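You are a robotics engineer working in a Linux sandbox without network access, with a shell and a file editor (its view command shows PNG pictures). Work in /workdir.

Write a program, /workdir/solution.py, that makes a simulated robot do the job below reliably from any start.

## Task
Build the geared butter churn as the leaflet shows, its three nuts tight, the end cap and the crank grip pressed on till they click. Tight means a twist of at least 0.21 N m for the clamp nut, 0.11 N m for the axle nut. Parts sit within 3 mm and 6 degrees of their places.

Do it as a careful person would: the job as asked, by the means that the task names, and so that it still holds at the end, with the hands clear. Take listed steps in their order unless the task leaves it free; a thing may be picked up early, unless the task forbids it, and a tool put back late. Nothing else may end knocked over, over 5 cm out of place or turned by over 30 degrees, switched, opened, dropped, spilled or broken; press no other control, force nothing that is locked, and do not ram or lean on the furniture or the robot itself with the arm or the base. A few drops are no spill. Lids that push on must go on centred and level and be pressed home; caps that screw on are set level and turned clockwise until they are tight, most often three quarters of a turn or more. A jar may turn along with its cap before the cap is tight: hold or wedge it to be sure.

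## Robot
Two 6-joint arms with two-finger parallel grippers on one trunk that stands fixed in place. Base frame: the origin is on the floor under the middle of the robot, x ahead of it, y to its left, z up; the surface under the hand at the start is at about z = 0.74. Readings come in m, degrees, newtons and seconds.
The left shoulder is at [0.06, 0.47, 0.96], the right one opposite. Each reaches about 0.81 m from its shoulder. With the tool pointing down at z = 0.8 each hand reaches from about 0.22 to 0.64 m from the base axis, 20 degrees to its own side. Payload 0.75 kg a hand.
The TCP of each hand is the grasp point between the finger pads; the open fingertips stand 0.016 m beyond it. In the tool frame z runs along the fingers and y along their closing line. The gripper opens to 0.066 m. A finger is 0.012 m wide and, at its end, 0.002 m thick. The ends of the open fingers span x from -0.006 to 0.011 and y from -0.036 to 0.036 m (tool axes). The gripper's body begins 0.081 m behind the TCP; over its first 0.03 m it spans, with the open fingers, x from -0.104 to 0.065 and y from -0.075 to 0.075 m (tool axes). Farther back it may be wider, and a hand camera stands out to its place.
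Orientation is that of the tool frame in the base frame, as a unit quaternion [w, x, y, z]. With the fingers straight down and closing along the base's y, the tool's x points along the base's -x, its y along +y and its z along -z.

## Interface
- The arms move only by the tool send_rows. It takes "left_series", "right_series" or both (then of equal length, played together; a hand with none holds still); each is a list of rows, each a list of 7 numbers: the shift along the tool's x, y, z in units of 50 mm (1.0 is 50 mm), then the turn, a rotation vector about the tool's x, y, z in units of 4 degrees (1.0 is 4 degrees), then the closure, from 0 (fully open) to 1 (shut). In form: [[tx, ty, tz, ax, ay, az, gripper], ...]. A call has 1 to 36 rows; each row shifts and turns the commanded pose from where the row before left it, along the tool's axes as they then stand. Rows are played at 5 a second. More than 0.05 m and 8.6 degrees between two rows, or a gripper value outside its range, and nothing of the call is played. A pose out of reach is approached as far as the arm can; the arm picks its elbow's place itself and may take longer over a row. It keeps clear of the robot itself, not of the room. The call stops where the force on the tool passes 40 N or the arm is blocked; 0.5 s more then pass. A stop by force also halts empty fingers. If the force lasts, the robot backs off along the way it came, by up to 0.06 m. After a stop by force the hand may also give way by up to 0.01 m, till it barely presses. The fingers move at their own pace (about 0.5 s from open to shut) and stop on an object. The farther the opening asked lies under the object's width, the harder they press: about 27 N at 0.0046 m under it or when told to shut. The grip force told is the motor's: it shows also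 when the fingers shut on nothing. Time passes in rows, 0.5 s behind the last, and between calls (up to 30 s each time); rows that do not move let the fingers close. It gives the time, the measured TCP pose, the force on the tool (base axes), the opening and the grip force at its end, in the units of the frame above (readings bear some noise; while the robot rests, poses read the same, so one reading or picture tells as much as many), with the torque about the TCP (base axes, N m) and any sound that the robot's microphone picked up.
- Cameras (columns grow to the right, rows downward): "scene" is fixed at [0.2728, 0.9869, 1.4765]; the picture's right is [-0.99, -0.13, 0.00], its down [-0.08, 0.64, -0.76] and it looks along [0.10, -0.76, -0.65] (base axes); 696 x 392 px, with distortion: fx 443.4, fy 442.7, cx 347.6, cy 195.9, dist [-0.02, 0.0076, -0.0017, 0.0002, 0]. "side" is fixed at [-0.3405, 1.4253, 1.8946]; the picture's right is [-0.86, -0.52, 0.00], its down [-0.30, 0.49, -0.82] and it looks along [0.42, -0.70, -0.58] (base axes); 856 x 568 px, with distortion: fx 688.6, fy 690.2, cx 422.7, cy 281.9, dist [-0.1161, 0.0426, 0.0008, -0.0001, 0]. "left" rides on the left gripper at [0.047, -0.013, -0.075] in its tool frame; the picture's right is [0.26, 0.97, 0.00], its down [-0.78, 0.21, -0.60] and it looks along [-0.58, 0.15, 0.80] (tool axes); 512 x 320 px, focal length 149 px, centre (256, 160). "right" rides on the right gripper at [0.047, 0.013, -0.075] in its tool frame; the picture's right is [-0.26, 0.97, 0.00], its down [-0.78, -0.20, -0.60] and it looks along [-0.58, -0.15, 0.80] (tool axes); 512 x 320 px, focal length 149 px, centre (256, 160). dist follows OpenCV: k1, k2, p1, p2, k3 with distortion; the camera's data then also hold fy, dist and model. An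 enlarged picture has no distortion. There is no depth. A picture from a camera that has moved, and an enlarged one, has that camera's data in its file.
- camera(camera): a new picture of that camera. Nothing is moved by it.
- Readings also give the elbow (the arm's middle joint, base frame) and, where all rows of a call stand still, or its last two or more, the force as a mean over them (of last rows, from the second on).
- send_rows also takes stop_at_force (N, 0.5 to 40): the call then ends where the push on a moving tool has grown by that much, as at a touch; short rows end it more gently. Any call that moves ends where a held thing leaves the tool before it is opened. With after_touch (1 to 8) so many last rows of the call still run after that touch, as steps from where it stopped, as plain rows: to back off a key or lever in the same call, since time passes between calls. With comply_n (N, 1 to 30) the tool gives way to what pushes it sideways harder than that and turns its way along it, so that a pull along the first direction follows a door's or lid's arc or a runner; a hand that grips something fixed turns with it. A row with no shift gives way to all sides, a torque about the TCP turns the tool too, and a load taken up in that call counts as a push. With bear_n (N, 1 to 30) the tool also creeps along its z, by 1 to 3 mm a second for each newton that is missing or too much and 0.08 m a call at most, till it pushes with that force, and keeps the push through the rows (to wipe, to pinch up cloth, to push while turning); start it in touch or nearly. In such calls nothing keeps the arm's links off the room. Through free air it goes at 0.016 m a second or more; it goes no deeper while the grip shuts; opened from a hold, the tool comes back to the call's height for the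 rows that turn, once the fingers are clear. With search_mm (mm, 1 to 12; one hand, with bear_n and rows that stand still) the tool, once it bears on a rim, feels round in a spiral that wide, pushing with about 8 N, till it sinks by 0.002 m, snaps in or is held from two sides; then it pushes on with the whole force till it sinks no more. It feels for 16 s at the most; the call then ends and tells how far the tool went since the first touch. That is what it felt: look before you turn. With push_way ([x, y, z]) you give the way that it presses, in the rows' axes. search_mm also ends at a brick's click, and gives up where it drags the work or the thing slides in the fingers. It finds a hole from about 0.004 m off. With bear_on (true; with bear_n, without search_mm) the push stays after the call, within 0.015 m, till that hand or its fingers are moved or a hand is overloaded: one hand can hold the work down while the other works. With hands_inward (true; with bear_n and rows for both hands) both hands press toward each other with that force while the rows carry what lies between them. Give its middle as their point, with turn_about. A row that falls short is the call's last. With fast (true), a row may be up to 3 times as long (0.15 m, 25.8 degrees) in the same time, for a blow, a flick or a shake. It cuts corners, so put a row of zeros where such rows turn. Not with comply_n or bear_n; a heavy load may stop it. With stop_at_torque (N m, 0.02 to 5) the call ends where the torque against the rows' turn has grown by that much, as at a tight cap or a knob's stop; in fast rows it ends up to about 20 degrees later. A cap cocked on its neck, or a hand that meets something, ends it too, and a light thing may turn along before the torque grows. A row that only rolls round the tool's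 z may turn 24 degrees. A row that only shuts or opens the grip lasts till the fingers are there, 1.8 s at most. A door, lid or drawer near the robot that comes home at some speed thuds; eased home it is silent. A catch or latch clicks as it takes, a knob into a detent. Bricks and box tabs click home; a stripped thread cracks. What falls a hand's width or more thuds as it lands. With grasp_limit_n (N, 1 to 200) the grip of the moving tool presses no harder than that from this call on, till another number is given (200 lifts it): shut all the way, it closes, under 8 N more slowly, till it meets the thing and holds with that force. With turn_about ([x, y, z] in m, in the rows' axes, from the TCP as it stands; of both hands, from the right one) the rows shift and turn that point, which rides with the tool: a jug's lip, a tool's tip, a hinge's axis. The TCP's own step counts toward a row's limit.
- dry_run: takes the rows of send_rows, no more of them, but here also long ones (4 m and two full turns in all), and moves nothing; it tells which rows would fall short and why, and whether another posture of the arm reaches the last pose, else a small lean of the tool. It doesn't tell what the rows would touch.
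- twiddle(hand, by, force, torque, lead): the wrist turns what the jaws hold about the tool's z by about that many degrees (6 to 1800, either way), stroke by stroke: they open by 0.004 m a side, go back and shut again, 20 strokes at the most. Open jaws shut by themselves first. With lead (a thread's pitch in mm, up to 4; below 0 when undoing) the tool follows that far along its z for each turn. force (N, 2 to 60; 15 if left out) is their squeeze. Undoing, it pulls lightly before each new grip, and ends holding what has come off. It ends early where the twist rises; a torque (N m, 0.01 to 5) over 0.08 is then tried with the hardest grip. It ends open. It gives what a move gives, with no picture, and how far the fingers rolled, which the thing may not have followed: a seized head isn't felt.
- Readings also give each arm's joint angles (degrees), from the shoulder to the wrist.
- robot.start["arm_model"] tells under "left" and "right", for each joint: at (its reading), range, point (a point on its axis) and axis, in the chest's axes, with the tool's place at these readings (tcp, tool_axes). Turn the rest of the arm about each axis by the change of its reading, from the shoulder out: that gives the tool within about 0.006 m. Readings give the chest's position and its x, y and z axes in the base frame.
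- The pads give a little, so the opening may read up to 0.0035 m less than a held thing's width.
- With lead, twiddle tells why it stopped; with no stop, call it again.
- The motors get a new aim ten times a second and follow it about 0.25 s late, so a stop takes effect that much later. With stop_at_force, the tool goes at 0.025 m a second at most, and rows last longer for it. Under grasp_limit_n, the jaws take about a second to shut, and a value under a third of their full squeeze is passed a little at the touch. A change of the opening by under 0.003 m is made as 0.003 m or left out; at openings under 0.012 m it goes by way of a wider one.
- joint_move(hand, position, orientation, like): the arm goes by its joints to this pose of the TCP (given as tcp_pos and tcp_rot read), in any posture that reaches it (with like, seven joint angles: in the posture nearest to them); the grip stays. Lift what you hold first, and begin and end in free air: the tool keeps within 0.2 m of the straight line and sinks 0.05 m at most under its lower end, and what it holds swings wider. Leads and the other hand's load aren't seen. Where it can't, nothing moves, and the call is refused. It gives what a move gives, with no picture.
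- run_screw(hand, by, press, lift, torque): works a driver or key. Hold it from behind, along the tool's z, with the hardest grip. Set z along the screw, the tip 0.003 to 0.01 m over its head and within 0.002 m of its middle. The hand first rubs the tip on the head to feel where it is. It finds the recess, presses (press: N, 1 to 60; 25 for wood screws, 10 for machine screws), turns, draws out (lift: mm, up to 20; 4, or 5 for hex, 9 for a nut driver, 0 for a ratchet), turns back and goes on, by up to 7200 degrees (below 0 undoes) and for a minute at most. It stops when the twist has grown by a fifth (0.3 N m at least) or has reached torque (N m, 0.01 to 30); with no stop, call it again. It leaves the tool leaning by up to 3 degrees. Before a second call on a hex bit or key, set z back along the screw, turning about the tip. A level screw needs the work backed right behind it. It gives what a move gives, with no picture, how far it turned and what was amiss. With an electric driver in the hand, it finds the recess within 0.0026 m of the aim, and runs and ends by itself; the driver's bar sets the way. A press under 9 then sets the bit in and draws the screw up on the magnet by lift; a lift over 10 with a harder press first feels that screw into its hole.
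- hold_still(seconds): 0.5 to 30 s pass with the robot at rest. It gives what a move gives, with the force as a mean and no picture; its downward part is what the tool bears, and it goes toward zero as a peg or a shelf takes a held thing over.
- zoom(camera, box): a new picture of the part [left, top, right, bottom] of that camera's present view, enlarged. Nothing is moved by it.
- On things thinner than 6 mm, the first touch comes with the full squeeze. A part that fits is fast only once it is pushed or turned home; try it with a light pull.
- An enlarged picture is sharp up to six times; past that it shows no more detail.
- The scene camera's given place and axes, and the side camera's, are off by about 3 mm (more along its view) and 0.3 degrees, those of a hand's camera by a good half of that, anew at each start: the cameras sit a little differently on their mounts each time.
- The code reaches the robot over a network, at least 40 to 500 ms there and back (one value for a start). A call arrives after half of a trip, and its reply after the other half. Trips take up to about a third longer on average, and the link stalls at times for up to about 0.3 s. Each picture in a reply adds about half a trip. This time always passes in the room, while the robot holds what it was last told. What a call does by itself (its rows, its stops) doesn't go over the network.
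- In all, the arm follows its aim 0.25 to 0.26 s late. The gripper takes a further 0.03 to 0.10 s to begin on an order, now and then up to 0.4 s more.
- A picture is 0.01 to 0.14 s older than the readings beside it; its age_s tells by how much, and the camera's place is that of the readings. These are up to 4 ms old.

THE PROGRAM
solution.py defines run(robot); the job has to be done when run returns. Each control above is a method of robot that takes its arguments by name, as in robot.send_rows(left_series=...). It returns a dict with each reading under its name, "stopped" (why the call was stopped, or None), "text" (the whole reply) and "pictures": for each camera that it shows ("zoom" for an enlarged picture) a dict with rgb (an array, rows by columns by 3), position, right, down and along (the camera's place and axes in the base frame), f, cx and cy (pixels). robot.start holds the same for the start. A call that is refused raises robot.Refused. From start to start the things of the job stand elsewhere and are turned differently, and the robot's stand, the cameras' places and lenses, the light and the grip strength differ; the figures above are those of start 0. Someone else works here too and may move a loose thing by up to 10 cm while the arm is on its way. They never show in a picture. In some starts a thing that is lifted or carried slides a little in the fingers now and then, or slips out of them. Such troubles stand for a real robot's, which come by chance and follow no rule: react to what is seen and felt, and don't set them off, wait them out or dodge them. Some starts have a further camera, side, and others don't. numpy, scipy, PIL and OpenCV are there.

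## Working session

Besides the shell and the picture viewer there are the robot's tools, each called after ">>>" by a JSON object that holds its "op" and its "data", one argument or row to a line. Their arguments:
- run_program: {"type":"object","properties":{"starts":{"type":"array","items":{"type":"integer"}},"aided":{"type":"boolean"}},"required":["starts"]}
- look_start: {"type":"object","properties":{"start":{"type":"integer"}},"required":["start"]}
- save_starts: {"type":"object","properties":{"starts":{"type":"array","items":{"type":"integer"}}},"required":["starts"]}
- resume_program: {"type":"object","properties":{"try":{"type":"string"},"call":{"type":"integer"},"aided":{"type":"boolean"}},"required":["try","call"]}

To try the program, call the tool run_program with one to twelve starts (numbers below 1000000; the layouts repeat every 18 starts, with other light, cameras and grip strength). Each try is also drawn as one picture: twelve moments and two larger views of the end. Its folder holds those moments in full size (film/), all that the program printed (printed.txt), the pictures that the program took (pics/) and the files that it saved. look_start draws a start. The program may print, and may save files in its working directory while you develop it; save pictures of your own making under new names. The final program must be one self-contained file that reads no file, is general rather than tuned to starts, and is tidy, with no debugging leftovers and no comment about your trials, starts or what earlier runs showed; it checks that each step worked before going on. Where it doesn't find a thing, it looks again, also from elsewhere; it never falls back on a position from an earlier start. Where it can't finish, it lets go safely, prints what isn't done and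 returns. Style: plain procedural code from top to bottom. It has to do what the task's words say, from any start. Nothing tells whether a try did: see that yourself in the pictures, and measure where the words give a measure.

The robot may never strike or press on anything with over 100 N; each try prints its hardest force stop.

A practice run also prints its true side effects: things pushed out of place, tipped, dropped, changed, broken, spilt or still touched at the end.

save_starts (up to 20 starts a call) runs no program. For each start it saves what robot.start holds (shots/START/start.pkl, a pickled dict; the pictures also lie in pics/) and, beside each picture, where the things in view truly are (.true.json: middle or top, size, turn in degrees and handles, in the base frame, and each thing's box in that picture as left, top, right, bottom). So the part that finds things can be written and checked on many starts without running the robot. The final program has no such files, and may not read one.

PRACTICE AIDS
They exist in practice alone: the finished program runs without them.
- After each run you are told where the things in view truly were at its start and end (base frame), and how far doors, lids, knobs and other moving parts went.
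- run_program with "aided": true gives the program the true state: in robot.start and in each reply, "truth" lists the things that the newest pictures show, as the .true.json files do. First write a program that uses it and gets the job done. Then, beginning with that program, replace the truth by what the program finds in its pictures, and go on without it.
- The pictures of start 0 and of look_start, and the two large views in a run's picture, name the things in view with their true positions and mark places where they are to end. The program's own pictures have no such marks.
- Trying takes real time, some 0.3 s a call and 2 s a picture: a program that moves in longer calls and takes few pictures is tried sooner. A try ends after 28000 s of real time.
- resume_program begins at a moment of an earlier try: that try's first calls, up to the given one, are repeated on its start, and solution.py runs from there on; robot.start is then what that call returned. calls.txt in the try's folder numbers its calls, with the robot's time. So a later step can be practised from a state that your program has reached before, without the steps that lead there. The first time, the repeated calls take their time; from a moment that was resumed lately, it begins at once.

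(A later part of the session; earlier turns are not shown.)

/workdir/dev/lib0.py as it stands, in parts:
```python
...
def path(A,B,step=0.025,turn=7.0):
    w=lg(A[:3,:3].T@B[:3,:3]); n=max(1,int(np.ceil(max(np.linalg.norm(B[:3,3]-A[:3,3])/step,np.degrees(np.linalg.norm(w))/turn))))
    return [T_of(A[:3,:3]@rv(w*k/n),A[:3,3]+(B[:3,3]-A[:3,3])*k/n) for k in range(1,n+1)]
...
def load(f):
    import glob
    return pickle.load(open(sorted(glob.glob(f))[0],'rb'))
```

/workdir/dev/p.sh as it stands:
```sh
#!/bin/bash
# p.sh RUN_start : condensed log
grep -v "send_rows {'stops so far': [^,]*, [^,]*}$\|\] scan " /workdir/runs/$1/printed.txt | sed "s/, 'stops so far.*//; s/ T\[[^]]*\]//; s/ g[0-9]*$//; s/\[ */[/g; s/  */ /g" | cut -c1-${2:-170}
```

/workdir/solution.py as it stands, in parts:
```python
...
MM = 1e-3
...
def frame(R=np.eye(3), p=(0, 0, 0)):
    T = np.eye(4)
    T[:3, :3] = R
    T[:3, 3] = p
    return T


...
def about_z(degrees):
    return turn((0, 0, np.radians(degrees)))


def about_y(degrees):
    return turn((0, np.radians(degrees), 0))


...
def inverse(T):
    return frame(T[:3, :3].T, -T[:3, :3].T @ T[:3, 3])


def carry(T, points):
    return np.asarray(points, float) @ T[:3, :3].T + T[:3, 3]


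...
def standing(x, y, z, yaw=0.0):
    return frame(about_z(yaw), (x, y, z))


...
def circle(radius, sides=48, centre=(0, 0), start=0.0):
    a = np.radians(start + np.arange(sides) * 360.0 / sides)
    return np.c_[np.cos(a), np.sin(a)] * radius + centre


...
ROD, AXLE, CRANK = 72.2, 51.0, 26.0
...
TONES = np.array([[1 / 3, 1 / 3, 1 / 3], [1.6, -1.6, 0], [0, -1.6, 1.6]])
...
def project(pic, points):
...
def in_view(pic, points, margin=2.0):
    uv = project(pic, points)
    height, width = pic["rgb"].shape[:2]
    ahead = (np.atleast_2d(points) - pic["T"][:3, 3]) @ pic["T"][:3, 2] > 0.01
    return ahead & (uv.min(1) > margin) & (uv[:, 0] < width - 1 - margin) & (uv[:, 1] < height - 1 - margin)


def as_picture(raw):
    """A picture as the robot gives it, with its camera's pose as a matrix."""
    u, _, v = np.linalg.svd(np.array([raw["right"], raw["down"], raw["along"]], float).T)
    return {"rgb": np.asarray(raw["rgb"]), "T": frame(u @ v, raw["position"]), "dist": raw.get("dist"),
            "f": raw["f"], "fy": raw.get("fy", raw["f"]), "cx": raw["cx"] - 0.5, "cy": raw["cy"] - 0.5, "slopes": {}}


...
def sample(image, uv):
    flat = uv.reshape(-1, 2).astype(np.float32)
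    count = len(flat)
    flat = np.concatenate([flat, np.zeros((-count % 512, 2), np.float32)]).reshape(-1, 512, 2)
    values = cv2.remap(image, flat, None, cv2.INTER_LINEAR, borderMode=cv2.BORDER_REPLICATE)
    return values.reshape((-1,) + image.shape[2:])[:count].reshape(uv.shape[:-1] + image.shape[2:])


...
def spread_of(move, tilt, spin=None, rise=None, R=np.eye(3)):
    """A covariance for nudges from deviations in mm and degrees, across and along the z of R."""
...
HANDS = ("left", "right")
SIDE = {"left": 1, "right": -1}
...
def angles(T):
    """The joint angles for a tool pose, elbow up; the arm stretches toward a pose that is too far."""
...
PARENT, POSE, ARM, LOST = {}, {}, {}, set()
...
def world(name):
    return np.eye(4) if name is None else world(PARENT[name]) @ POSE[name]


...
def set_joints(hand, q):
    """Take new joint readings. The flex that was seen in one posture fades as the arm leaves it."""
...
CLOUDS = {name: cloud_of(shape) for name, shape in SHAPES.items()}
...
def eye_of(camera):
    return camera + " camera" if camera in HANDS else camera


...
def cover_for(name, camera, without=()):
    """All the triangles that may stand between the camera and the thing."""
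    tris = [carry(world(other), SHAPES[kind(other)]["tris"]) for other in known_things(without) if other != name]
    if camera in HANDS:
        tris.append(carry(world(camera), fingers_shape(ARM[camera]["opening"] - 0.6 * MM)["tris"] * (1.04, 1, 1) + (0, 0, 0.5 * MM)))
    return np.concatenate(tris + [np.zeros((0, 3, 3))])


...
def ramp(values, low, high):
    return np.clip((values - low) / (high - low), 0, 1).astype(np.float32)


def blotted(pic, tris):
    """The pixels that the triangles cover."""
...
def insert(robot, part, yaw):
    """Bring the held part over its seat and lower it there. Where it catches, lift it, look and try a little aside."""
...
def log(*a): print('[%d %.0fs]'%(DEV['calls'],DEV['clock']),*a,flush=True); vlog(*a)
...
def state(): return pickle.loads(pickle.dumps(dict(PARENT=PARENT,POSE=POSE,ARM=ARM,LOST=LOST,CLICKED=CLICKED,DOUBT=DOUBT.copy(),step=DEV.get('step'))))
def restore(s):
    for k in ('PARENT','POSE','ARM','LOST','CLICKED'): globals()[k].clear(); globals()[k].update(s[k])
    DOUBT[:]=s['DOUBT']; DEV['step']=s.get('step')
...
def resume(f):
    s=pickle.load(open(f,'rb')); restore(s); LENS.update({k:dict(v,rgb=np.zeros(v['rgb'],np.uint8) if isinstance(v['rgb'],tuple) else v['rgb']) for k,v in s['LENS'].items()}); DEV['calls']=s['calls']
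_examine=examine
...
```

View /tmp/a.png

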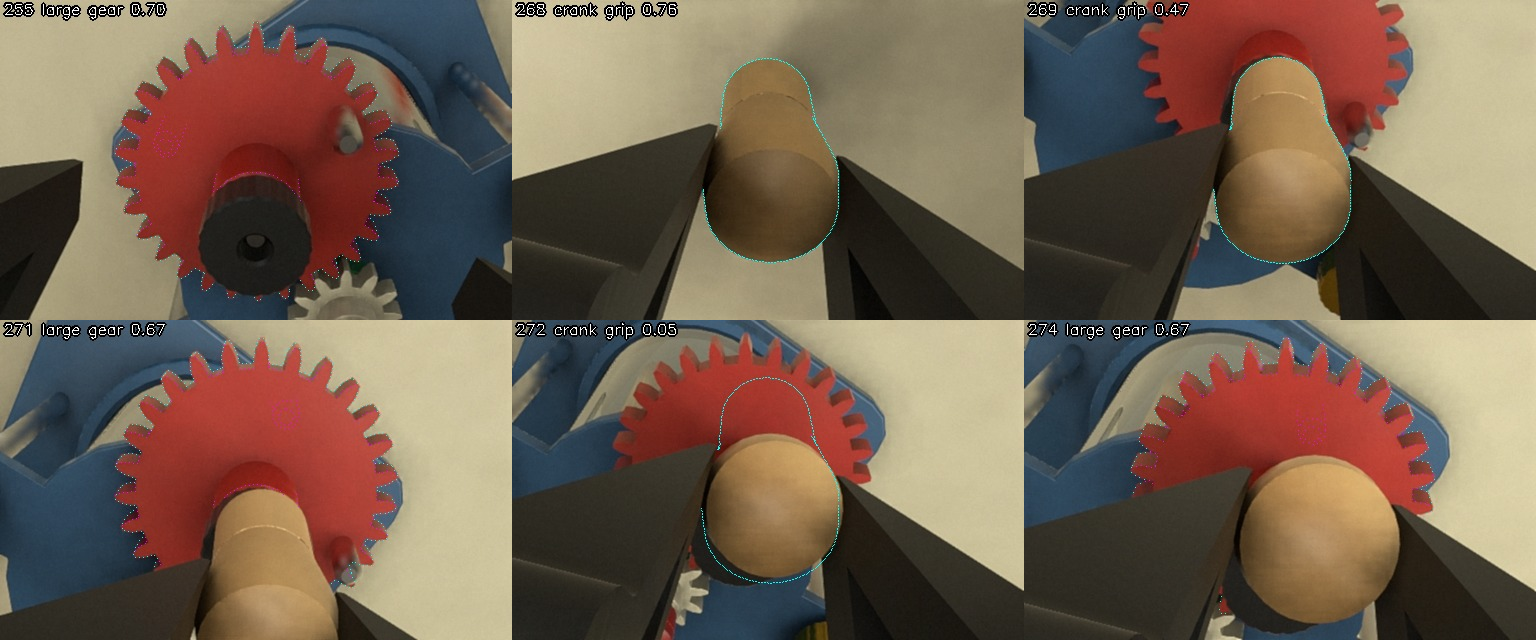

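```bash
cd /workdir; dev/p.sh 034_start27 150 | sed -n '/^\[1224/,$p' | head -24; echo; sed -n '/STEP 14/,$p' runs/034_start26/v.txt | cut -c1-130 | grep -v "scan\|identify\|tell_ap" | sed -n '3,36p'
```

```text
[1224 2002s] took left crank grip tilt 43 in hand [-1.5 -0.7 -2.3 0.4 -0.6 1.1] w21.1
[1233 2021s] set down crank grip [0.2 -0.4 -0. -0. -0. -0.1] [340. 180.] err [8. 2. -0.] yaw -178/13 tilt 0/0
[1247 2044s] took left crank grip tilt 1 in hand [0.6 -0.1 0.5 -0. -0.1 0.8] w21.4
Setback: the crank grip isn't in the fingers as it should be
[1259 2062s] RECOVER
[1274 2091s] set down crank grip [3. 2. -0. -0. -0. -0.8] [423. 242.] err [7. 2. -0.] yaw 174/3 tilt 0/0
[1290 2121s] took left crank grip tilt 0 in hand [0.6 -0.1 -1. -0.1 -0.1 0.9] w21.4
Setback: the crank grip isn't in the fingers as it should be
[1302 2138s] RECOVER
[1317 2165s] set down crank grip [2.7 -1.3 -0. 0. 0. -1.9] [363. 319.] err [6. 3. -0.] yaw 173/12 tilt 0/0
[1336 2199s] took left crank grip tilt 0 in hand [0.8 -0.2 0.2 0.2 0.1 0.3] w21.1
[1359 2234s] lower crank grip from 18.0 [0.6 -0.1 0.7 0.1 -0.2 -0.1] F[2.0, -0.1, 3.4] w21.1
[1360 2236s] bear 8 z 936.6 F[3.0, 0.2, 10.5] w21.1
[1361 2237s] bear 11 z 936.5 F[1.5, -0.2, 10.2] w21.1
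[1362 2239s] bear 14 z 936.4 F[-0.4, -1.0, 14.2] w21.1
[1363 2240s] bear 17 z 936.1 F[-1.5, 0.7, 16.0] w21.1
[1367 2245s] seated crank grip [0. -0.1 1.2] 0.1 deg err [6. 4. -0.] yaw 178/18 tilt 0/0
[1374 2257s] bear 8 z 954.3 F[-4.4, 1.0, 8.8] w0.0
[1375 2259s] bear 13 z 954.3 F[-2.3, 1.4, 15.2] w0.0
[1376 2260s] bear 18 z 954.0 F[0.6, -0.4, 23.9] w0.0
[1377 2262s] bear 23 z 953.9 F[-2.9, 0.3, 24.9] w0.0
[1378 2264s] bear 27 z 953.8 F[2.0, -1.5, 32.2] w0.0
[1379 2265s] bear 31 z 953.8 F[-0.9, 0.4, 32.7] w0.0
[1380 2267s] send_rows {'stopped': 'stopped in row 3 (left hand): the force on the tool passed its limit at 40 '}

[1051 1327s]  o231 left crank grip m0.79 n540 z3.3 d [-2.4 -0.4 -0.1  0.1 -0.1 -0.3] s4
[1053 1329s]  o232 left crank grip m0.75 n807 z5.4 d [-0.3  0.6 -0.6 -0.   0.1 -0.1] s6
[1061 1338s]  o233 left crank grip m0.79 n553 z4.4 d [-0.2  0.1  0.4 -1.   0.5  0.8] s0
[1061 1338s] took left crank grip tilt 44 in hand [ 0.   0.4 -0.2  0.2  0.  -1.3] w20.9
[1063 1344s]  o234 left crank grip m0.77 n556 z4.4 d [-0.   0.  -0.   0.  -0.   0.1] s0
[1071 1353s] send_rows {'heard': 'thud'}
[1073 1354s]  o235 left crank grip m0.01 n204 z6.0 d [ 0.8 -0.5 -0.  -0.  -0.  -0. ] s0
[1073 1354s] RECOVER
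[1083 1367s]  o238 left large gear m0.68 n2905 z4.0 d [-0.5  0.8 -0.2  0.2  0.  -0. ] s1
[1087 1376s]  o239 left crank grip m0.83 n547 z2.6 d [ 1.3 -0.5 -1.8 -0.3  0.2  0. ] s3
[1089 1377s]  o240 left crank grip m0.80 n736 z3.6 d [-0.4 -0.2  0.2  0.3  0.1 -0. ] s1
[1098 1388s]  o241 left crank grip m0.79 n567 z2.6 d [ 0.1  0.7 -0.6  0.3 -0.2 -0.2] s1
[1098 1388s] took left crank grip tilt 20 in hand [-0.1  0.  -0.6 -0.8 -0.   0.3] w21.2
[1099 1392s] send_rows {'stopped': 'stopped in row 12 (left hand): the held thing left the tool; the commanded '}
[1099 1392s] RECOVER
[1110 1411s]  o246 left large gear m0.69 n2199 z3.7 d [ 0.   0.3 -0.2  0.  -0.  -0. ] s0
[1114 1421s]  o247 left crank grip m0.75 n517 z3.3 d [ 0.9  0.1 -1.5 -0.5 -0.1 -0.7] s2
[1116 1422s]  o248 left crank grip m0.72 n741 z3.9 d [-0.   0.   0.   0.1 -0.5 -0.1] s0
[1130 1438s]  o249 left crank grip m0.74 n588 z2.6 d [ 0.   0.4 -0.4 -0.2  0.2 -0.9] s0
[1130 1438s] took left crank grip tilt 1 in hand [ 0.1  0.6 -1.8  0.1  0.1  0.9] w21.2
[1132 1444s]  o250 left crank grip m0.80 n571 z2.6 d [-0.1 -0.1  0.  -0.  -0.2 -0.1] s1
[1139 1452s]  o251 left crank grip m0.67 n492 z2.6 d [ 1.2 -0.3 -1.1 -0.2  1.   0.1] s1
[1139 1452s] set down crank grip [ 2.6  0.1 -0.5 -0.3  0.6  0. ] [578. 417.] err [ 3. -9. -1.] yaw 167/158 tilt 87/86
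[1143 1470s]  o252 left crank grip m0.78 n543 z3.4 d [ 0.4  0.2 -1.   0.8 -0.4 -0.2] s1
[1145 1472s]  o253 left crank grip m0.77 n790 z5.3 d [ 0.3  0.2  0.3  0.  -1.5 -0. ] s3
[1151 1479s]  o254 left crank grip m0.77 n565 z4.4 d [ 0.2  0.2 -0.7 -0.2 -1.8 -0.8] s1
[1151 1479s] took left crank grip tilt 43 in hand [ 0.5 -0.6  0.4 -0.7  0.3  2. ] w20.7
[1153 1486s]  o255 left crank grip m0.79 n543 z4.4 d [-0.1  0.  -0.   0.   0.  -0.2] s0
[1160 1494s]  o256 left crank grip m0.81 n501 z4.7 d [ 0.1 -0.1 -0.7  0.2 -0.2 -1.2] s2
[1160 1494s] set down crank grip [ 2.3 -0.7 -0.   0.  -0.  -1.3] [442. 459.] err [ 2. -8. -0.] yaw -136/-159 tilt 0/0
[1163 1500s]  o257 left crank grip m0.81 n508 z4.7 d [-1.6  0.2 -0.5  0.1  0.  -0.2] s2
[1165 1502s]  o258 left crank grip m0.81 n753 z6.0 d [-0.2 -0.3 -0.2  0.1  0.  -0.2] s1
[1171 1508s]  o259 left crank grip m0.78 n535 z3.8 d [ 0.9  0.3 -0.1  0.1 -0.2 -0. ] s1
[1171 1508s] took left crank grip tilt 0 in hand [-0.4 -0.2 -0.2  0.1 -0.3 -0.1] w21.2
```

```bash
cd /workdir; grep -c heard runs/034_start27/printed.txt; grep "heard" runs/034_start27/printed.txt | cut -c1-100; sed -n '/^\[1336/,/^\[1368/p' runs/034_start27/v.txt | cut -c1-150; ls -d runs/030*; grep -B6 -A6 snap runs/030*/printed.txt | cut -d: -f2- | cut -c1-190 | tail -16
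```

```text
1
[912 1460s] send_rows {'heard': 'snap'}
[1336 2199s]  o296 left crank grip m0.77 n526 z3.9 d [-0.1  0.  -0.3 -0.2 -0.1 -0.2] s0
[1336 2199s] took left crank grip tilt 0 in hand [ 0.8 -0.2  0.2  0.2  0.1  0.3] w21.1
[1338 2205s]  o297 left crank grip m0.67 n534 z4.0 d [-0.1 -0.   0.1 -0.  -0.  -0. ] s0
[1339 2205s]  o298 left gear plate m0.49 n668 z2.5 d [ 0.7 -0.4  0.1 -0.1 -0.2 -0.3] s2
[1340 2205s]  o299 left large gear m0.77 n1558 z3.0 d [-0.4  0.   0.5 -0.  -0.1  0.1] s5
[1341 2205s] tell_apart large gear left 11 18 [14, 15, 21]
[1345 2213s]  o300 left crank grip m0.62 n529 z4.0 d [ 0.1 -0.  -0.1 -0.1  0.   0. ] s1
[1346 2213s]  o301 left gear plate m0.59 n664 z2.9 d [-1.   0.1  0.   0.3  0.1 -0.5] s12
[1347 2213s]  o302 left large gear m0.79 n1563 z3.0 d [ 0.2  0.3 -0.7  0.  -0.2  0.1] s7
[1348 2213s] tell_apart large gear left 8 18 [17, 19, 23]
[1355 2228s]   wriggle 6 sank 4.8 [ 0.2 -2.3 15.7] F[-0.3, -0.5, -1.2] T[0.02, -0.11, -0.09] w21.1 g24
[1359 2234s] lower crank grip from 18.0 [ 0.6 -0.1  0.7  0.1 -0.2 -0.1] F[2.0, -0.1, 3.4] T[0.03, 0.1, -0.03] w21.1 g24
[1360 2236s]   bear 8 z 936.6 F[3.0, 0.2, 10.5] T[0.22, 0.16, -0.03] w21.1 g24
[1361 2237s]   bear 11 z 936.5 F[1.5, -0.2, 10.2] T[0.15, -0.1, 0.04] w21.1 g24
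[1362 2239s]   bear 14 z 936.4 F[-0.4, -1.0, 14.2] T[0.15, -0.13, 0.03] w21.1 g24
[1363 2240s]   bear 17 z 936.1 F[-1.5, 0.7, 16.0] T[0.1, -0.04, -0.05] w21.1 g24
[1367 2245s]  o303 left crank grip m0.56 n519 z5.3 d [-0.3 -0.  -0.8 -0.   0.2 -0.8] s1
[1367 2245s] seated crank grip [ 0.  -0.1  1.2] 0.1 deg  err [ 6.  4. -0.] yaw 178/18 tilt 0/0
[1367 2245s]   truth crank grip [0.51, 0.366, 0.916] yaw 18.0 tilt 0 [0.892, 0.94]
[1369 2248s]  o304 left crank grip m0.56 n507 z6.0 d [-0.1 -0.1  0.  -0.   0.1 -0.3] s0
[1374 2257s]   bear 8 z 954.3 F[-4.4, 1.0, 8.8] T[0.0, 0.03, 0.0] w0.0 g17
[1375 2259s]   bear 13 z 954.3 F[-2.3, 1.4, 15.2] T[0.03, -0.04, -0.03] w0.0 g18
[1376 2260s]   bear 18 z 954.0 F[0.6, -0.4, 23.9] T[0.19, 0.03, -0.12] w0.0 g18
[1377 2262s]   bear 23 z 953.9 F[-2.9, 0.3, 24.9] T[0.16, 0.04, -0.04] w0.0 g18
[1378 2264s]   bear 27 z 953.8 F[2.0, -1.5, 32.2] T[0.18, 0.29, -0.01] w0.0 g18
[1379 2265s]   bear 31 z 953.8 F[-0.9, 0.4, 32.7] T[0.14, 0.07, -0.07] w0.0 g18
[1380 2267s] send_rows {'stopped': 'stopped in row 3 (left hand): the force on the tool passed its limit at 40 '}
[1380 2267s]   bear 35 z 954.8 F[-1.5, -0.4, 0.9] T[-0.01, 0.04, 0.02] w0.0 g0
[1384 2272s]  o305 left crank grip m0.54 n526 z6.0 d [-0.1  0.1  0.1  0.1 -0.  -0. ] s0
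[1384 2272s] seated crank grip [ 0.  -0.2  1.2] 0.2 deg  err [ 6.  4. -0.] yaw 178/18 tilt 0/0
[1384 2272s]   truth crank grip [0.51, 0.366, 0.916] yaw 18.0 tilt 0 [0.892, 0.94]
[1384 2272s] RECOVER
[1389 2281s]  o306 left crank grip m0.57 n529 z6.0 d [-0.1 -0.2 -0.2 -0.   0.  -0.1] s0
[1397 2294s]   bear 8 z 954.4 F[4.1, -1.9, 10.8] T[0.02, 0.12, 0.06] w0.0 g17
[1398 2295s]   bear 13 z 954.2 F[-0.4, -0.9, 12.5] T[0.11, -0.1, 0.07] w0.0 g18
[1399 2297s]   bear 18 z 954.1 F[-2.4, 0.0, 18.5] T[0.01, -0.02, -0.01] w0.0 g17
[1400 2299s]   bear 23 z 953.8 F[-1.3, 0.0, 23.6] T[0.19, 0.09, 0.06] w0.0 g17
[1401 2300s]   bear 27 z 953.7 F[8.2, -1.2, 32.2] T[0.23, 0.34, -0.01] w0.0 g17
[1402 2302s]   bear 31 z 953.6 F[-0.7, 0.2, 30.2] T[0.14, 0.09, -0.04] w0.0 g17
[1403 2304s]   bear 35 z 953.3 F[7.1, -0.3, 39.1] T[0.21, 0.4, -0.04] w0.0 g17
[1404 2305s] send_rows {'stopped': 'stopped in row 2 (left hand): the force on the tool passed its limit at 42 '}
[1404 2305s]   bear 38 z 954.6 F[-2.1, -0.4, 1.5] T[-0.02, 0.07, 0.0] w0.3 g0
[1408 2310s]  o307 left crank grip m0.55 n528 z6.0 d [-0.4 -0.2 -0.  -0.   0.  -0.1] s0
[1408 2310s] seated crank grip [ 0.1 -0.2  1.2] 0.2 deg  err [ 6.  4. -0.] yaw 177/18 tilt 0/0
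[1408 2310s]   truth crank grip [0.51, 0.366, 0.916] yaw 18.0 tilt 0 [0.892, 0.94]
[1408 2310s] RECOVER
[1413 2319s]  o308 left crank grip m0.54 n532 z6.0 d [ 0.  -0.1 -0.2  0.1 -0.  -0.1] s0
[1419 2329s]   bear 8 z 954.3 F[2.1, -0.2, 10.7] T[0.05, 0.11, -0.07] w0.0 g18
[1420 2330s]   bear 13 z 954.1 F[4.0, -0.9, 17.2] T[0.05, 0.17, -0.04] w0.0 g17
[1421 2332s]   bear 18 z 954.0 F[3.0, -0.6, 20.9] T[0.15, 0.18, -0.03] w0.0 g17
[1422 2334s]   bear 23 z 953.7 F[-3.0, 0.5, 24.1] T[0.16, 0.03, -0.01] w0.0 g17
[1423 2335s]   bear 27 z 953.6 F[-1.2, 0.2, 27.9] T[0.23, 0.25, -0.01] w0.0 g17
[1424 2337s]   bear 31 z 953.6 F[-3.0, 1.4, 30.9] T[0.16, 0.29, -0.04] w0.0 g18
[1425 2338s]   bear 35 z 953.5 F[2.1, 0.2, 36.7] T[0.29, 0.23, -0.02] w0.0 g18
[1426 2340s] send_rows {'stopped': 'stopped in row 3 (left hand): the force on the tool passed its limit at 40 '}
[1426 2340s]   bear 38 z 954.4 F[0.0, -0.6, 0.9] T[0.02, 0.04, -0.04] w0.3 g0
[1430 2345s]  o309 left crank grip m0.56 n505 z6.0 d [-0.3  0.1 -0.3  0.   0.  -0.1] s0
[1430 2345s] seated crank grip [ 0.1 -0.2  1.2] 0.2 deg  err [ 6.  4. -0.] yaw 177/18 tilt 0/0
[1430 2345s]   truth crank grip [0.51, 0.366, 0.916] yaw 18.0 tilt 0 [0.892, 0.94]
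[1430 2345s] RECOVER
[1435 2354s]  o310 left crank grip m0.57 n505 z6.0 d [-0.2  0.3 -0.   0.   0.  -0.1] s0
[1443 2367s]   bear 8 z 954.3 F[-3.0, -0.9, 8.1] T[-0.03, -0.15, -0.06] w0.0 g18
[1444 2368s]   bear 13 z 954.0 F[2.9, -0.8, 17.0] T[0.05, 0.21, 0.08] w0.0 g17
[1445 2370s]   bear 18 z 953.9 F[1.8, 0.0, 20.4] T[0.17, 0.12, -0.01] w0.0 g17
[1446 2372s]   bear 23 z 953.9 F[5.6, -1.0, 26.6] T[0.17, 0.26, -0.05] w0.0 g17
[1447 2373s]   bear 27 z 953.7 F[-0.9, -0.1, 27.8] T[0.22, 0.04, -0.06] w0.0 g17
[1448 2375s]   bear 31 z 953.5 F[2.6, -0.7, 32.4] T[0.19, 0.23, 0.08] w0.0 g17
[1449 2376s]   bear 35 z 953.5 F[2.2, -1.2, 36.2] T[0.28, 0.16, -0.04] w0.0 g17
[1450 2378s]   bear 38 z 953.4 F[-1.5, 0.0, 38.3] T[0.28, 0.1, -0.05] w0.0 g18
[1454 2383s]  o311 left crank grip m0.55 n522 z6.0 d [-0.3  0.1 -0.2  0.   0.  -0. ] s0
[1454 2383s] seated crank grip [ 0.1 -0.3  1.1] 0.2 deg  err [ 6.  4. -0.] yaw 177/18 tilt 0/0
[1454 2383s]   truth crank grip [0.51, 0.366, 0.916] yaw 18.0 tilt 0 [0.892, 0.94]
[1454 2383s] RECOVER
[1459 2392s]  o312 left crank grip m0.55 n528 z6.0 d [-0.1 -0.1 -0.1 -0.   0.  -0. ] s0
[1464 2400s]   bear 8 z 954.4 F[5.2, -1.2, 13.0] T[0.03, 0.1, 0.02] w0.0 g17
[1465 2402s]   bear 13 z 953.9 F[0.4, 0.5, 16.3] T[0.17, 0.01, 0.0] w0.0 g17
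[1466 2404s]   bear 18 z 954.0 F[-1.8, 1.3, 21.7] T[0.16, 0.05, -0.01] w0.0 g17
[1467 2405s]   bear 23 z 953.8 F[-1.1, 0.8, 24.2] T[0.1, 0.1, -0.08] w0.0 g16
[1468 2407s]   bear 27 z 953.7 F[1.5, -0.9, 29.1] T[0.23, 0.15, 0.02] w0.0 g17
[1469 2408s]   bear 31 z 953.7 F[-2.7, 0.9, 32.2] T[0.29, 0.11, -0.07] w0.0 g17
[1470 2410s]   bear 35 z 953.6 F[-0.3, 0.2, 37.3] T[0.32, 0.23, -0.07] w0.0 g17
[1471 2412s]   bear 38 z 953.4 F[1.5, -0.2, 39.2] T[0.18, 0.36, -0.07] w0.0 g17
[1475 2417s]  o313 left crank grip m0.55 n532 z6.0 d [-0.5  0.2 -0.2 -0.   0.  -0. ] s1
[1475 2417s] seated crank grip [ 0.1 -0.3  1.1] 0.2 deg  err [ 6.  4. -0.] yaw 177/18 tilt 0/0
[1475 2417s]   truth crank grip [0.51, 0.366, 0.916] yaw 18.0 tilt 0 [0.892, 0.94]
[1475 2417s] RECOVER
[1480 2426s]  o314 left crank grip m0.54 n534 z6.0 d [ 0.2 -0.2  0.2 -0.   0.  -0. ] s0
[1488 2439s]   bear 8 z 954.2 F[-3.9, 0.5, 8.0] T[0.1, -0.13, 0.03] w0.0 g18
[1489 2441s]   bear 13 z 953.8 F[3.6, -1.6, 17.5] T[0.2, 0.23, 0.07] w0.0 g19
[1490 2442s]   bear 18 z 953.7 F[0.7, 0.4, 20.2] T[0.07, 0.13, -0.03] w0.0 g19
[1491 2444s]   bear 23 z 953.5 F[6.2, -2.2, 27.4] T[0.19, 0.22, 0.01] w0.0 g19
[1492 2446s]   bear 27 z 953.5 F[-0.7, 0.6, 26.7] T[0.11, 0.18, -0.07] w0.0 g19
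[1493 2447s]   bear 31 z 953.3 F[2.6, -1.1, 32.3] T[0.22, 0.34, 0.01] w0.0 g19
[1494 2449s]   bear 35 z 953.3 F[5.1, -1.1, 37.7] T[0.33, 0.33, -0.11] w0.0 g19
[1495 2450s] send_rows {'stopped': 'stopped in row 3 (left hand): the force on the tool passed its limit at 40 '}
[1495 2450s]   bear 38 z 954.0 F[-1.5, 1.5, 1.7] T[0.02, 0.04, 0.01] w0.3 g1
[1499 2456s]  o315 left crank grip m0.56 n519 z6.0 d [-0.7 -0.  -0.3  0.   0.  -0. ] s1
[1499 2456s] seated crank grip [ 0.1 -0.4  1.1] 0.2 deg  err [ 6.  4. -0.] yaw 177/18 tilt 0/0
[1499 2456s]   truth crank grip [0.51, 0.366, 0.916] yaw 18.0 tilt 0 [0.892, 0.94]
[1499 2456s] RECOVER
[1504 2464s]  o316 left crank grip m0.54 n540 z6.0 d [-0.  0.  0.  0. -0. -0.] s0
[1512 2478s]   bear 8 z 954.1 F[-2.8, 0.8, 9.9] T[0.05, -0.17, -0.05] w0.0 g19
[1513 2479s]   bear 13 z 953.9 F[-2.3, 0.3, 14.7] T[0.16, -0.04, -0.01] w0.0 g18
[1514 2481s]   bear 18 z 954.1 F[2.7, -1.8, 20.8] T[0.19, 0.15, 0.04] w0.0 g18
[1515 2482s]   bear 23 z 953.7 F[2.1, -0.5, 26.1] T[0.21, 0.25, 0.02] w0.0 g19
[1516 2484s]   bear 27 z 953.5 F[-0.1, -0.4, 28.0] T[0.14, 0.09, -0.05] w0.0 g19
[1517 2486s]   bear 31 z 953.6 F[3.4, -0.6, 33.7] T[0.21, 0.32, -0.02] w0.0 g18
[1518 2487s]   bear 35 z 953.3 F[-1.2, -0.3, 35.8] T[0.21, 0.25, 0.07] w0.0 g19
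[1519 2489s] send_rows {'stopped': 'stopped in row 3 (left hand): the force on the tool passed its limit at 44 '}
[1519 2489s]   bear 38 z 954.7 F[-1.0, 0.3, 2.4] T[0.02, 0.04, 0.0] w0.0 g0
[1523 2494s]  o317 left crank grip m0.56 n517 z6.0 d [-0.5  0.5 -0.   0.   0.  -0. ] s1
[1523 2494s] seated crank grip [ 0.1 -0.4  1.1] 0.2 deg  err [ 6.  3. -0.] yaw 177/18 tilt 0/0
[1523 2494s]   truth crank grip [0.51, 0.367, 0.916] yaw 18.0 tilt 0 [0.892, 0.94]
[1523 2494s] RECOVER
[1528 2503s]  o318 left crank grip m0.56 n519 z6.0 d [ 0.   0.1  0.  -0.1 -0.  -0. ] s0
[1532 2510s]   bear 8 z 954.3 F[-3.7, 1.5, 7.3] T[-0.03, -0.16, 0.01] w0.0 g17
[1533 2512s]   bear 13 z 954.0 F[-1.5, 1.7, 14.5] T[0.03, 0.19, 0.03] w0.0 g18
[1534 2513s]   bear 18 z 953.9 F[-4.8, 0.9, 18.6] T[0.14, 0.02, -0.03] w0.0 g18
[1535 2515s]   bear 23 z 953.8 F[-3.4, 0.6, 22.1] T[0.12, 0.22, -0.03] w0.0 g17
[1536 2516s]   bear 27 z 953.5 F[-1.4, 0.2, 27.8] T[0.14, 0.27, -0.04] w0.0 g18
[1537 2518s]   bear 31 z 953.3 F[-0.8, 1.1, 31.5] T[0.17, 0.32, -0.04] w0.0 g18
[1538 2520s]   bear 35 z 953.2 F[-1.3, 0.3, 34.8] T[0.33, 0.26, -0.04] w0.0 g18
[1539 2521s] send_rows {'stopped': 'stopped in row 3 (left hand): the force on the tool passed its limit at 40 '}
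[1539 2521s]   bear 38 z 954.5 F[-1.9, 0.0, 0.8] T[0.08, -0.02, 0.01] w0.3 g0
[1543 2526s]  o319 left crank grip m0.55 n520 z6.0 d [-0.5  0.3 -0.4 -0.   0.  -0. ] s1
[1543 2526s] seated crank grip [ 0.1 -0.5  1.1] 0.2 deg  err [ 6.  3. -0.] yaw 177/18 tilt 0/0
[1543 2526s]   truth crank grip [0.51, 0.367, 0.916] yaw 18.0 tilt 0 [0.892, 0.94]
[1543 2526s] RECOVER
[1548 2534s]  o320 left crank grip m0.55 n537 z6.0 d [-0.2  0.2  0.   0.1 -0.  -0. ] s0
[1554 2545s]   bear 8 z 954.4 F[-3.6, 1.0, 8.2] T[0.06, -0.18, 0.01] w0.0 g18
[1555 2546s]   bear 13 z 954.2 F[-0.2, 0.1, 15.2] T[0.09, 0.14, -0.02] w0.0 g18
[1556 2548s]   bear 18 z 954.1 F[-2.8, 0.7, 18.3] T[0.15, 0.05, 0.01] w0.0 g18
[1557 2550s]   bear 23 z 954.0 F[-4.5, 1.2, 21.2] T[0.1, 0.04, 0.0] w0.0 g18
[1558 2551s]   bear 27 z 953.9 F[-2.0, 0.2, 27.2] T[0.13, 0.23, -0.03] w0.0 g18
[1559 2553s]   bear 31 z 953.5 F[3.1, -0.4, 32.7] T[0.29, 0.25, -0.03] w0.0 g18
[1560 2554s]   bear 35 z 953.4 F[2.3, -0.3, 36.4] T[0.31, 0.31, 0.02] w0.0 g18
[1561 2556s] send_rows {'stopped': 'stopped in row 3 (left hand): the force on the tool passed its limit at 41 '}
[1561 2556s]   bear 38 z 954.3 F[-2.3, 0.4, 0.5] T[0.04, 0.04, 0.01] w0.3 g0
[1565 2561s]  o321 left crank grip m0.55 n519 z6.0 d [-0.5  0.  -0.3  0.   0.  -0. ] s1
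[1565 2561s] seated crank grip [ 0.1 -0.5  1.1] 0.2 deg  err [ 6.  3. -0.] yaw 177/18 tilt 0/0
[1565 2561s]   truth crank grip [0.51, 0.367, 0.916] yaw 18.0 tilt 0 [0.892, 0.94]
[1565 2561s] RECOVER
[1570 2570s]  o322 left crank grip m0.54 n534 z6.0 d [-0.1 -0.   0.1  0.  -0.  -0. ] s0
[1578 2583s]   bear 8 z 954.1 F[2.1, -0.8, 10.1] T[0.04, 0.12, -0.04] w0.0 g18
[1579 2585s]   bear 13 z 953.7 F[2.2, -0.2, 16.7] T[0.06, 0.21, -0.1] w0.0 g19
[1580 2586s]   bear 18 z 953.6 F[4.6, 0.2, 21.9] T[0.14, 0.21, -0.08] w0.0 g19
[1581 2588s]   bear 23 z 953.5 F[0.1, 0.2, 26.0] T[0.19, 0.12, -0.06] w0.0 g18
[1582 2589s]   bear 27 z 953.4 F[2.2, -0.1, 28.9] T[0.14, 0.26, -0.09] w0.0 g18
[1583 2591s]   bear 31 z 953.3 F[0.4, 1.0, 32.3] T[0.24, 0.13, -0.02] w0.0 g18
[1584 2593s]   bear 35 z 953.2 F[-0.8, 1.1, 34.9] T[0.3, 0.18, -0.01] w0.0 g19
[1585 2594s] send_rows {'stopped': 'stopped in row 3 (left hand): the force on the tool passed its limit at 41 '}
[1585 2594s]   bear 38 z 954.4 F[-1.1, -0.7, 2.2] T[0.11, 0.08, -0.01] w0.3 g1
[1589 2600s]  o323 left crank grip m0.55 n516 z6.0 d [-0.5  0.2 -0.2  0.   0.  -0. ] s1
[1589 2600s] seated crank grip [ 0.  -0.5  1.1] 0.2 deg  err [ 7.  3. -0.] yaw 177/18 tilt 0/0
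[1589 2600s]   truth crank grip [0.509, 0.367, 0.916] yaw 18.0 tilt 0 [0.892, 0.94]
runs/030_start0
[859 1050s]  o28 left gear plate m0.63 n606 z2.8 d [ 0.6 -0.1 -0.4 -0.1 -0.1 -0. ] s3
[860 1050s]  o29 left large gear m0.72 n1644 z3.2 d [-0.6  0.  -0.3 -0.   0.  -0.3] s19
[867 1057s] lower crank grip from 16.0 False [ 0.9 -0.4 16.1 -0.3 -0.3  0. ] sd [0.4 0.4 0.4 0.2 0.2 1.1] F[1.7, -1.3, 2.4] T[0.04, 0.16, 0.01] w21.1 g27
[869 1058s]  o30 left crank grip m0.65 n517 z4.0 d [-0.  0. -0. -0.  0. -0.] s0
[870 1058s]  o31 left gear plate m0.62 n603 z2.7 d [ 0.1 -0.3 -0.1  0.1 -0.   0.1] s1
[871 1058s]  o32 left large gear m0.72 n1670 z3.0 d [-0.4  0.1 -0.3  0.   0.  -0.1] s10
 'snap'}
[878 1066s] lower crank grip from 14.1 True [ 2.1  0.6 -0.3 -0.5 -0.2  0.3] sd [0.4 0.4 0.4 0.2 0.2 1. ] F[-4.4, 1.2, 4.9] T[-0.02, -0.1, 0.08] w21.1 g27
[878 1066s] CHECKPOINT gripon
[879 1067s] -4 -0.1 F[3.2, -0.2, 4.7] T[-0.11, 0.1, -0.07] w21.1 g27
[880 1068s] -7 -0.4 F[2.9, -1.4, 10.7] T[0.21, 0.21, -0.01] w21.1 g27
[881 1069s] -10 -0.5 F[-0.1, 1.5, 11.1] T[0.11, 0.25, 0.05] w21.1 g26
[882 1070s] -13 -0.6 F[0.4, 0.5, 16.2] T[0.24, 0.27, -0.11] w21.1 g27
```

```bash
cd /workdir; ls runs/034_start22/pics | wc -l; ls runs/034_start22/pics | tail -4; ls runs/034_start22/pics | grep -n "^114[89]\|^0*255"; f=$(ls runs/034_start22/pics/*.json | tail -1); cat $f | head -c 500; grep -c "zoom\|camera" runs/034_start22/calls.txt; grep -h "truth large gear\|at large gear\|set down large" runs/034_start2[2367]/v.txt | cut -c1-140
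```

```text
1350
994_zoom.json
994_zoom.png
995_zoom.json
995_zoom.png
{"position": [0.3662, 0.2094, 1.0413], "right": [0.0157, 0.9997, -0.0203], "down": [0.8189, -0.0012, 0.574], "along": [0.5738, -0.0256, -0.8186], "f": 508.9, "cx": 214.3, "cy": 252.7, "age_s": 0.034}671
[61 46s]  at large gear [ 459. -361.] err [-3. -3.  0.] yaw 17/-86 tilt 0/0
[908 1018s] set down large gear [ 1.4  0.6 -0.  -0.  -0.   0. ] [321.  21.] err [-3. -4. -0.] yaw 97/-6 tilt 0/0
[956 1068s]   truth large gear [0.412, 0.209, 0.898] yaw 16.0 tilt 0 [0.884, 0.912]
[48 60s]  at large gear [ 295. -155.] err [ 2.  7. -0.] yaw 0/90 tilt 0/0
[835 1231s] set down large gear [-1.   0.8  0.  -0.   0.   2. ] [359.  41.] err [1. 3. 0.] yaw 2/92 tilt 0/0
[884 1306s]   truth large gear [0.394, 0.172, 0.898] yaw 131.0 tilt 0 [0.884, 0.912]
[51 45s]  at large gear [ 294. -142.] err [ 5. -3. -0.] yaw -10/-10 tilt 0/0
[872 1089s]   truth large gear [0.397, 0.211, 0.898] yaw 39.0 tilt 0 [0.884, 0.912]
[51 60s]  at large gear [344. -96.] err [ 8.  2. -0.] yaw -86/-87 tilt 0/0
[966 1552s]   truth large gear [0.485, 0.372, 0.898] yaw 133.0 tilt 0 [0.884, 0.912]
```

```bash
cd /workdir; cat > dev/t_pin_data.py <<'E'
import sys,pickle,glob,re,json,os; sys.path.insert(0,'/workdir/dev')
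exec(open('/workdir/solution.py').read())
from PIL import Image
out=[]
for run in sys.argv[1:]:
    d='/workdir/runs/'+run; cps=sorted(int(os.path.basename(f)[:-4]) for f in glob.glob(d+'/cp/[0-9]*.pkl'))
    L=[(int(m[1]),m[2]) for m in (re.match(r'\[(\d+) \d+s\]  o\d+ (\w+) large gear m0\.[5-9]',l) for l in open(d+'/v.txt')) if m]
    L+=[(int(m[1]),m[2]) for m in (re.match(r'\[(\d+) \d+s\] tell_apart large gear (scene|side)',l) for l in open(d+'/v.txt')) if m]
    for call,cam in sorted(L)[:16]:
        f=d+'/pics/%03d_zoom'%call
        if not os.path.exists(f+'.png'): print('no',f); continue
        raw=json.load(open(f+'.json')); raw['rgb']=np.array(Image.open(f+'.png').convert('RGB')); best=None
        for c in [c for c in cps if c<=call][-1:]+[c for c in cps if c>call][:1]:
            resume(d+'/cp/%d.pkl'%c); pic=dict(as_picture(raw),camera=cam)
            if 'large gear' in LOST: continue
            if cam in HANDS:
                mount=frame(about_z(-14.86*SIDE[cam])@about_y(-36.66)@about_z(90),(0.047,-0.0126*SIDE[cam],-0.075))
                set_joints(cam,angles(inverse(ARM[cam]['shoulder'])@pic['T']@inverse(mount)))
            fo=_examine('large gear',[pic],spread_of(2,0.7,4))
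            if best is None or fo['match']>best[0]:
                POSE['large gear']=inverse(world(PARENT['large gear']))@fo['pose']; pic['slopes']={}
                best=(fo['match'],state(),pic)
        if best and best[0]>0.5: out.append((run[-2:]+':%d'%call,)+best[1:])
pickle.dump(out,open('/tmp/pin.pkl','wb')); print(len(out))
E
timeout 560 python3 dev/t_pin_data.py 034_start22 034_start23 034_start26 034_start27 033_start21 2>&1 | tail -3
```

```text
no /workdir/runs/033_start21/pics/807_zoom
no /workdir/runs/033_start21/pics/821_zoom
7
```

```bash
cd /workdir; ls runs/034_start22/pics | sed 's/\..*//' | sort -u | sort -n | tail -3;  ls runs/034_start22/pics | sed 's/\..*//' | sort -u | sort -n | head -8 | tr '\n' ' '; grep -n "zoom\|camera" runs/034_start22/calls.txt | head -5
```

```text
1789_zoom
1793_zoom
1794_left
000_left 000_right 000_scene 000_side 001_scene 002_zoom 003_zoom 004_zoom 1:1 0.1 s camera
2:2 0.6 s zoom
3:3 1.4 s zoom
4:4 2.3 s zoom
5:5 3.6 s zoom
```

```bash
cd /workdir; python3 - <<'E'
s=open('dev/t_pin_data.py').read()
s=s.replace("    for call,cam in sorted","    calls=[int(l.split()[0]) for l in open(d+'/calls.txt') if 'zoom' in l or 'camera' in l]; files=sorted((f[:-4] for f in glob.glob(d+'/pics/*.png') if '/000_' not in f),key=lambda f:int(os.path.basename(f).split('_')[0])); print(len(calls),len(files)); name=dict(zip(calls,files))\n    for call,cam in sorted")
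s=s.replace("f=d+'/pics/%03d_zoom'%call","f=name[call]")
open('dev/t_pin_data.py','w').write(s)
E
timeout 560 python3 dev/t_pin_data.py 034_start22 034_start23 034_start26 034_start27 033_start21 2>&1 | tail -6
cat > dev/t_pin.py <<'E'
import sys,pickle; sys.path.insert(0,'/workdir/dev')
exec(open('/workdir/solution.py').read())
exec(open('/tmp/pinf.py').read())
from PIL import Image
D=pickle.load(open('/tmp/pin.pkl','rb')); a,b=int(sys.argv[1]),int(sys.argv[2]); tiles=[]
for tag,st,pic in D[a:b]:
    restore(st); pic['T']=world(eye_of(pic['camera'])); pose=world('large gear')
    sc=pin_scores(pic); k=int(np.argmax(sc)); im=pic['rgb'].copy()
    uv=project(pic,carry(pose@standing(0,0,0,k*360/28),[(0,CRANK*MM,8*MM),(0,CRANK*MM,26*MM)])).astype(int)
    cv2.circle(im,tuple(map(int,uv[1])),12,(0,255,0),2)
    c=project(pic,carry(pose,CLOUDS['large gear'])); lo,hi=c.min(0),c.max(0); m=(lo+hi)/2; h=(hi-lo).max()/2+8
    M=np.array([[85/h,0,85-m[0]*85/h],[0,85/h,85-m[1]*85/h]]); t=cv2.warpAffine(im,M,(170,170),flags=cv2.INTER_AREA)
    far=[sc[j] for j in range(28) if min((j-k)%28,(k-j)%28)>1]
    for y,s in ((12,tag),(165,'%.2f %.2f %.2f'%(sc[k],max(sc[k-1],sc[(k+1)%28]),max(far)))): cv2.putText(t,s,(2,y),0,0.45,(0,0,0),3); cv2.putText(t,s,(2,y),0,0.45,(255,255,255),1)
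    tiles.append(t)
tiles+=[tiles[0]*0]*(-len(tiles)%9)
Image.fromarray(np.vstack([np.hstack(tiles[k:k+9]) for k in range(0,len(tiles),9)])).save('/tmp/a.png')
E
cat > /tmp/pinf.py <<'E'
def pin_scores(pic):
    pose = world("large gear")
    eye = carry(inverse(pose), pic["T"][:3, 3])
    pin = np.array([(x, CRANK + y, z) for x, y in circle(1.5, 6) for z in range(13, 27, 2)]) * MM
    points = np.array([pin @ about_z(k * 360 / 28).T for k in range(28)]).reshape(-1, 3)
    behind = eye + (points - eye) * ((eye[2] - 8 * MM) / (eye[2] - points[:, 2:]))
    cover = cover_for("large gear", pic["camera"])
    cover = cover[carry(inverse(pose), cover)[:, :, 2].max(1) > 9 * MM]
    free = cv2.erode(1 - blotted(pic, cover), np.ones((9, 9))).astype(np.float32)
    uv = project(pic, carry(pose, points))
    usable = sample(free, uv) * in_view(pic, carry(pose, points)) * (np.hypot(behind[:, 0], behind[:, 1]) < 31.5 * MM)
    redness = sample(np.log(cv2.GaussianBlur(pic["rgb"].astype(np.float32), (0, 0), 1) + 14), uv) @ TONES[1]
    usual = np.median(redness[usable > 0.5]) if usable.any() else 1
    return (usable * (ramp(np.abs(redness / usual - 1), 0.08, 0.4) - 0.15)).reshape(28, -1).mean(1)
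E
rm -f /tmp/a.png; python3 dev/t_pin.py 0 63
```

```text
671 671
740 740
443 443
327 327
271 271
80
```

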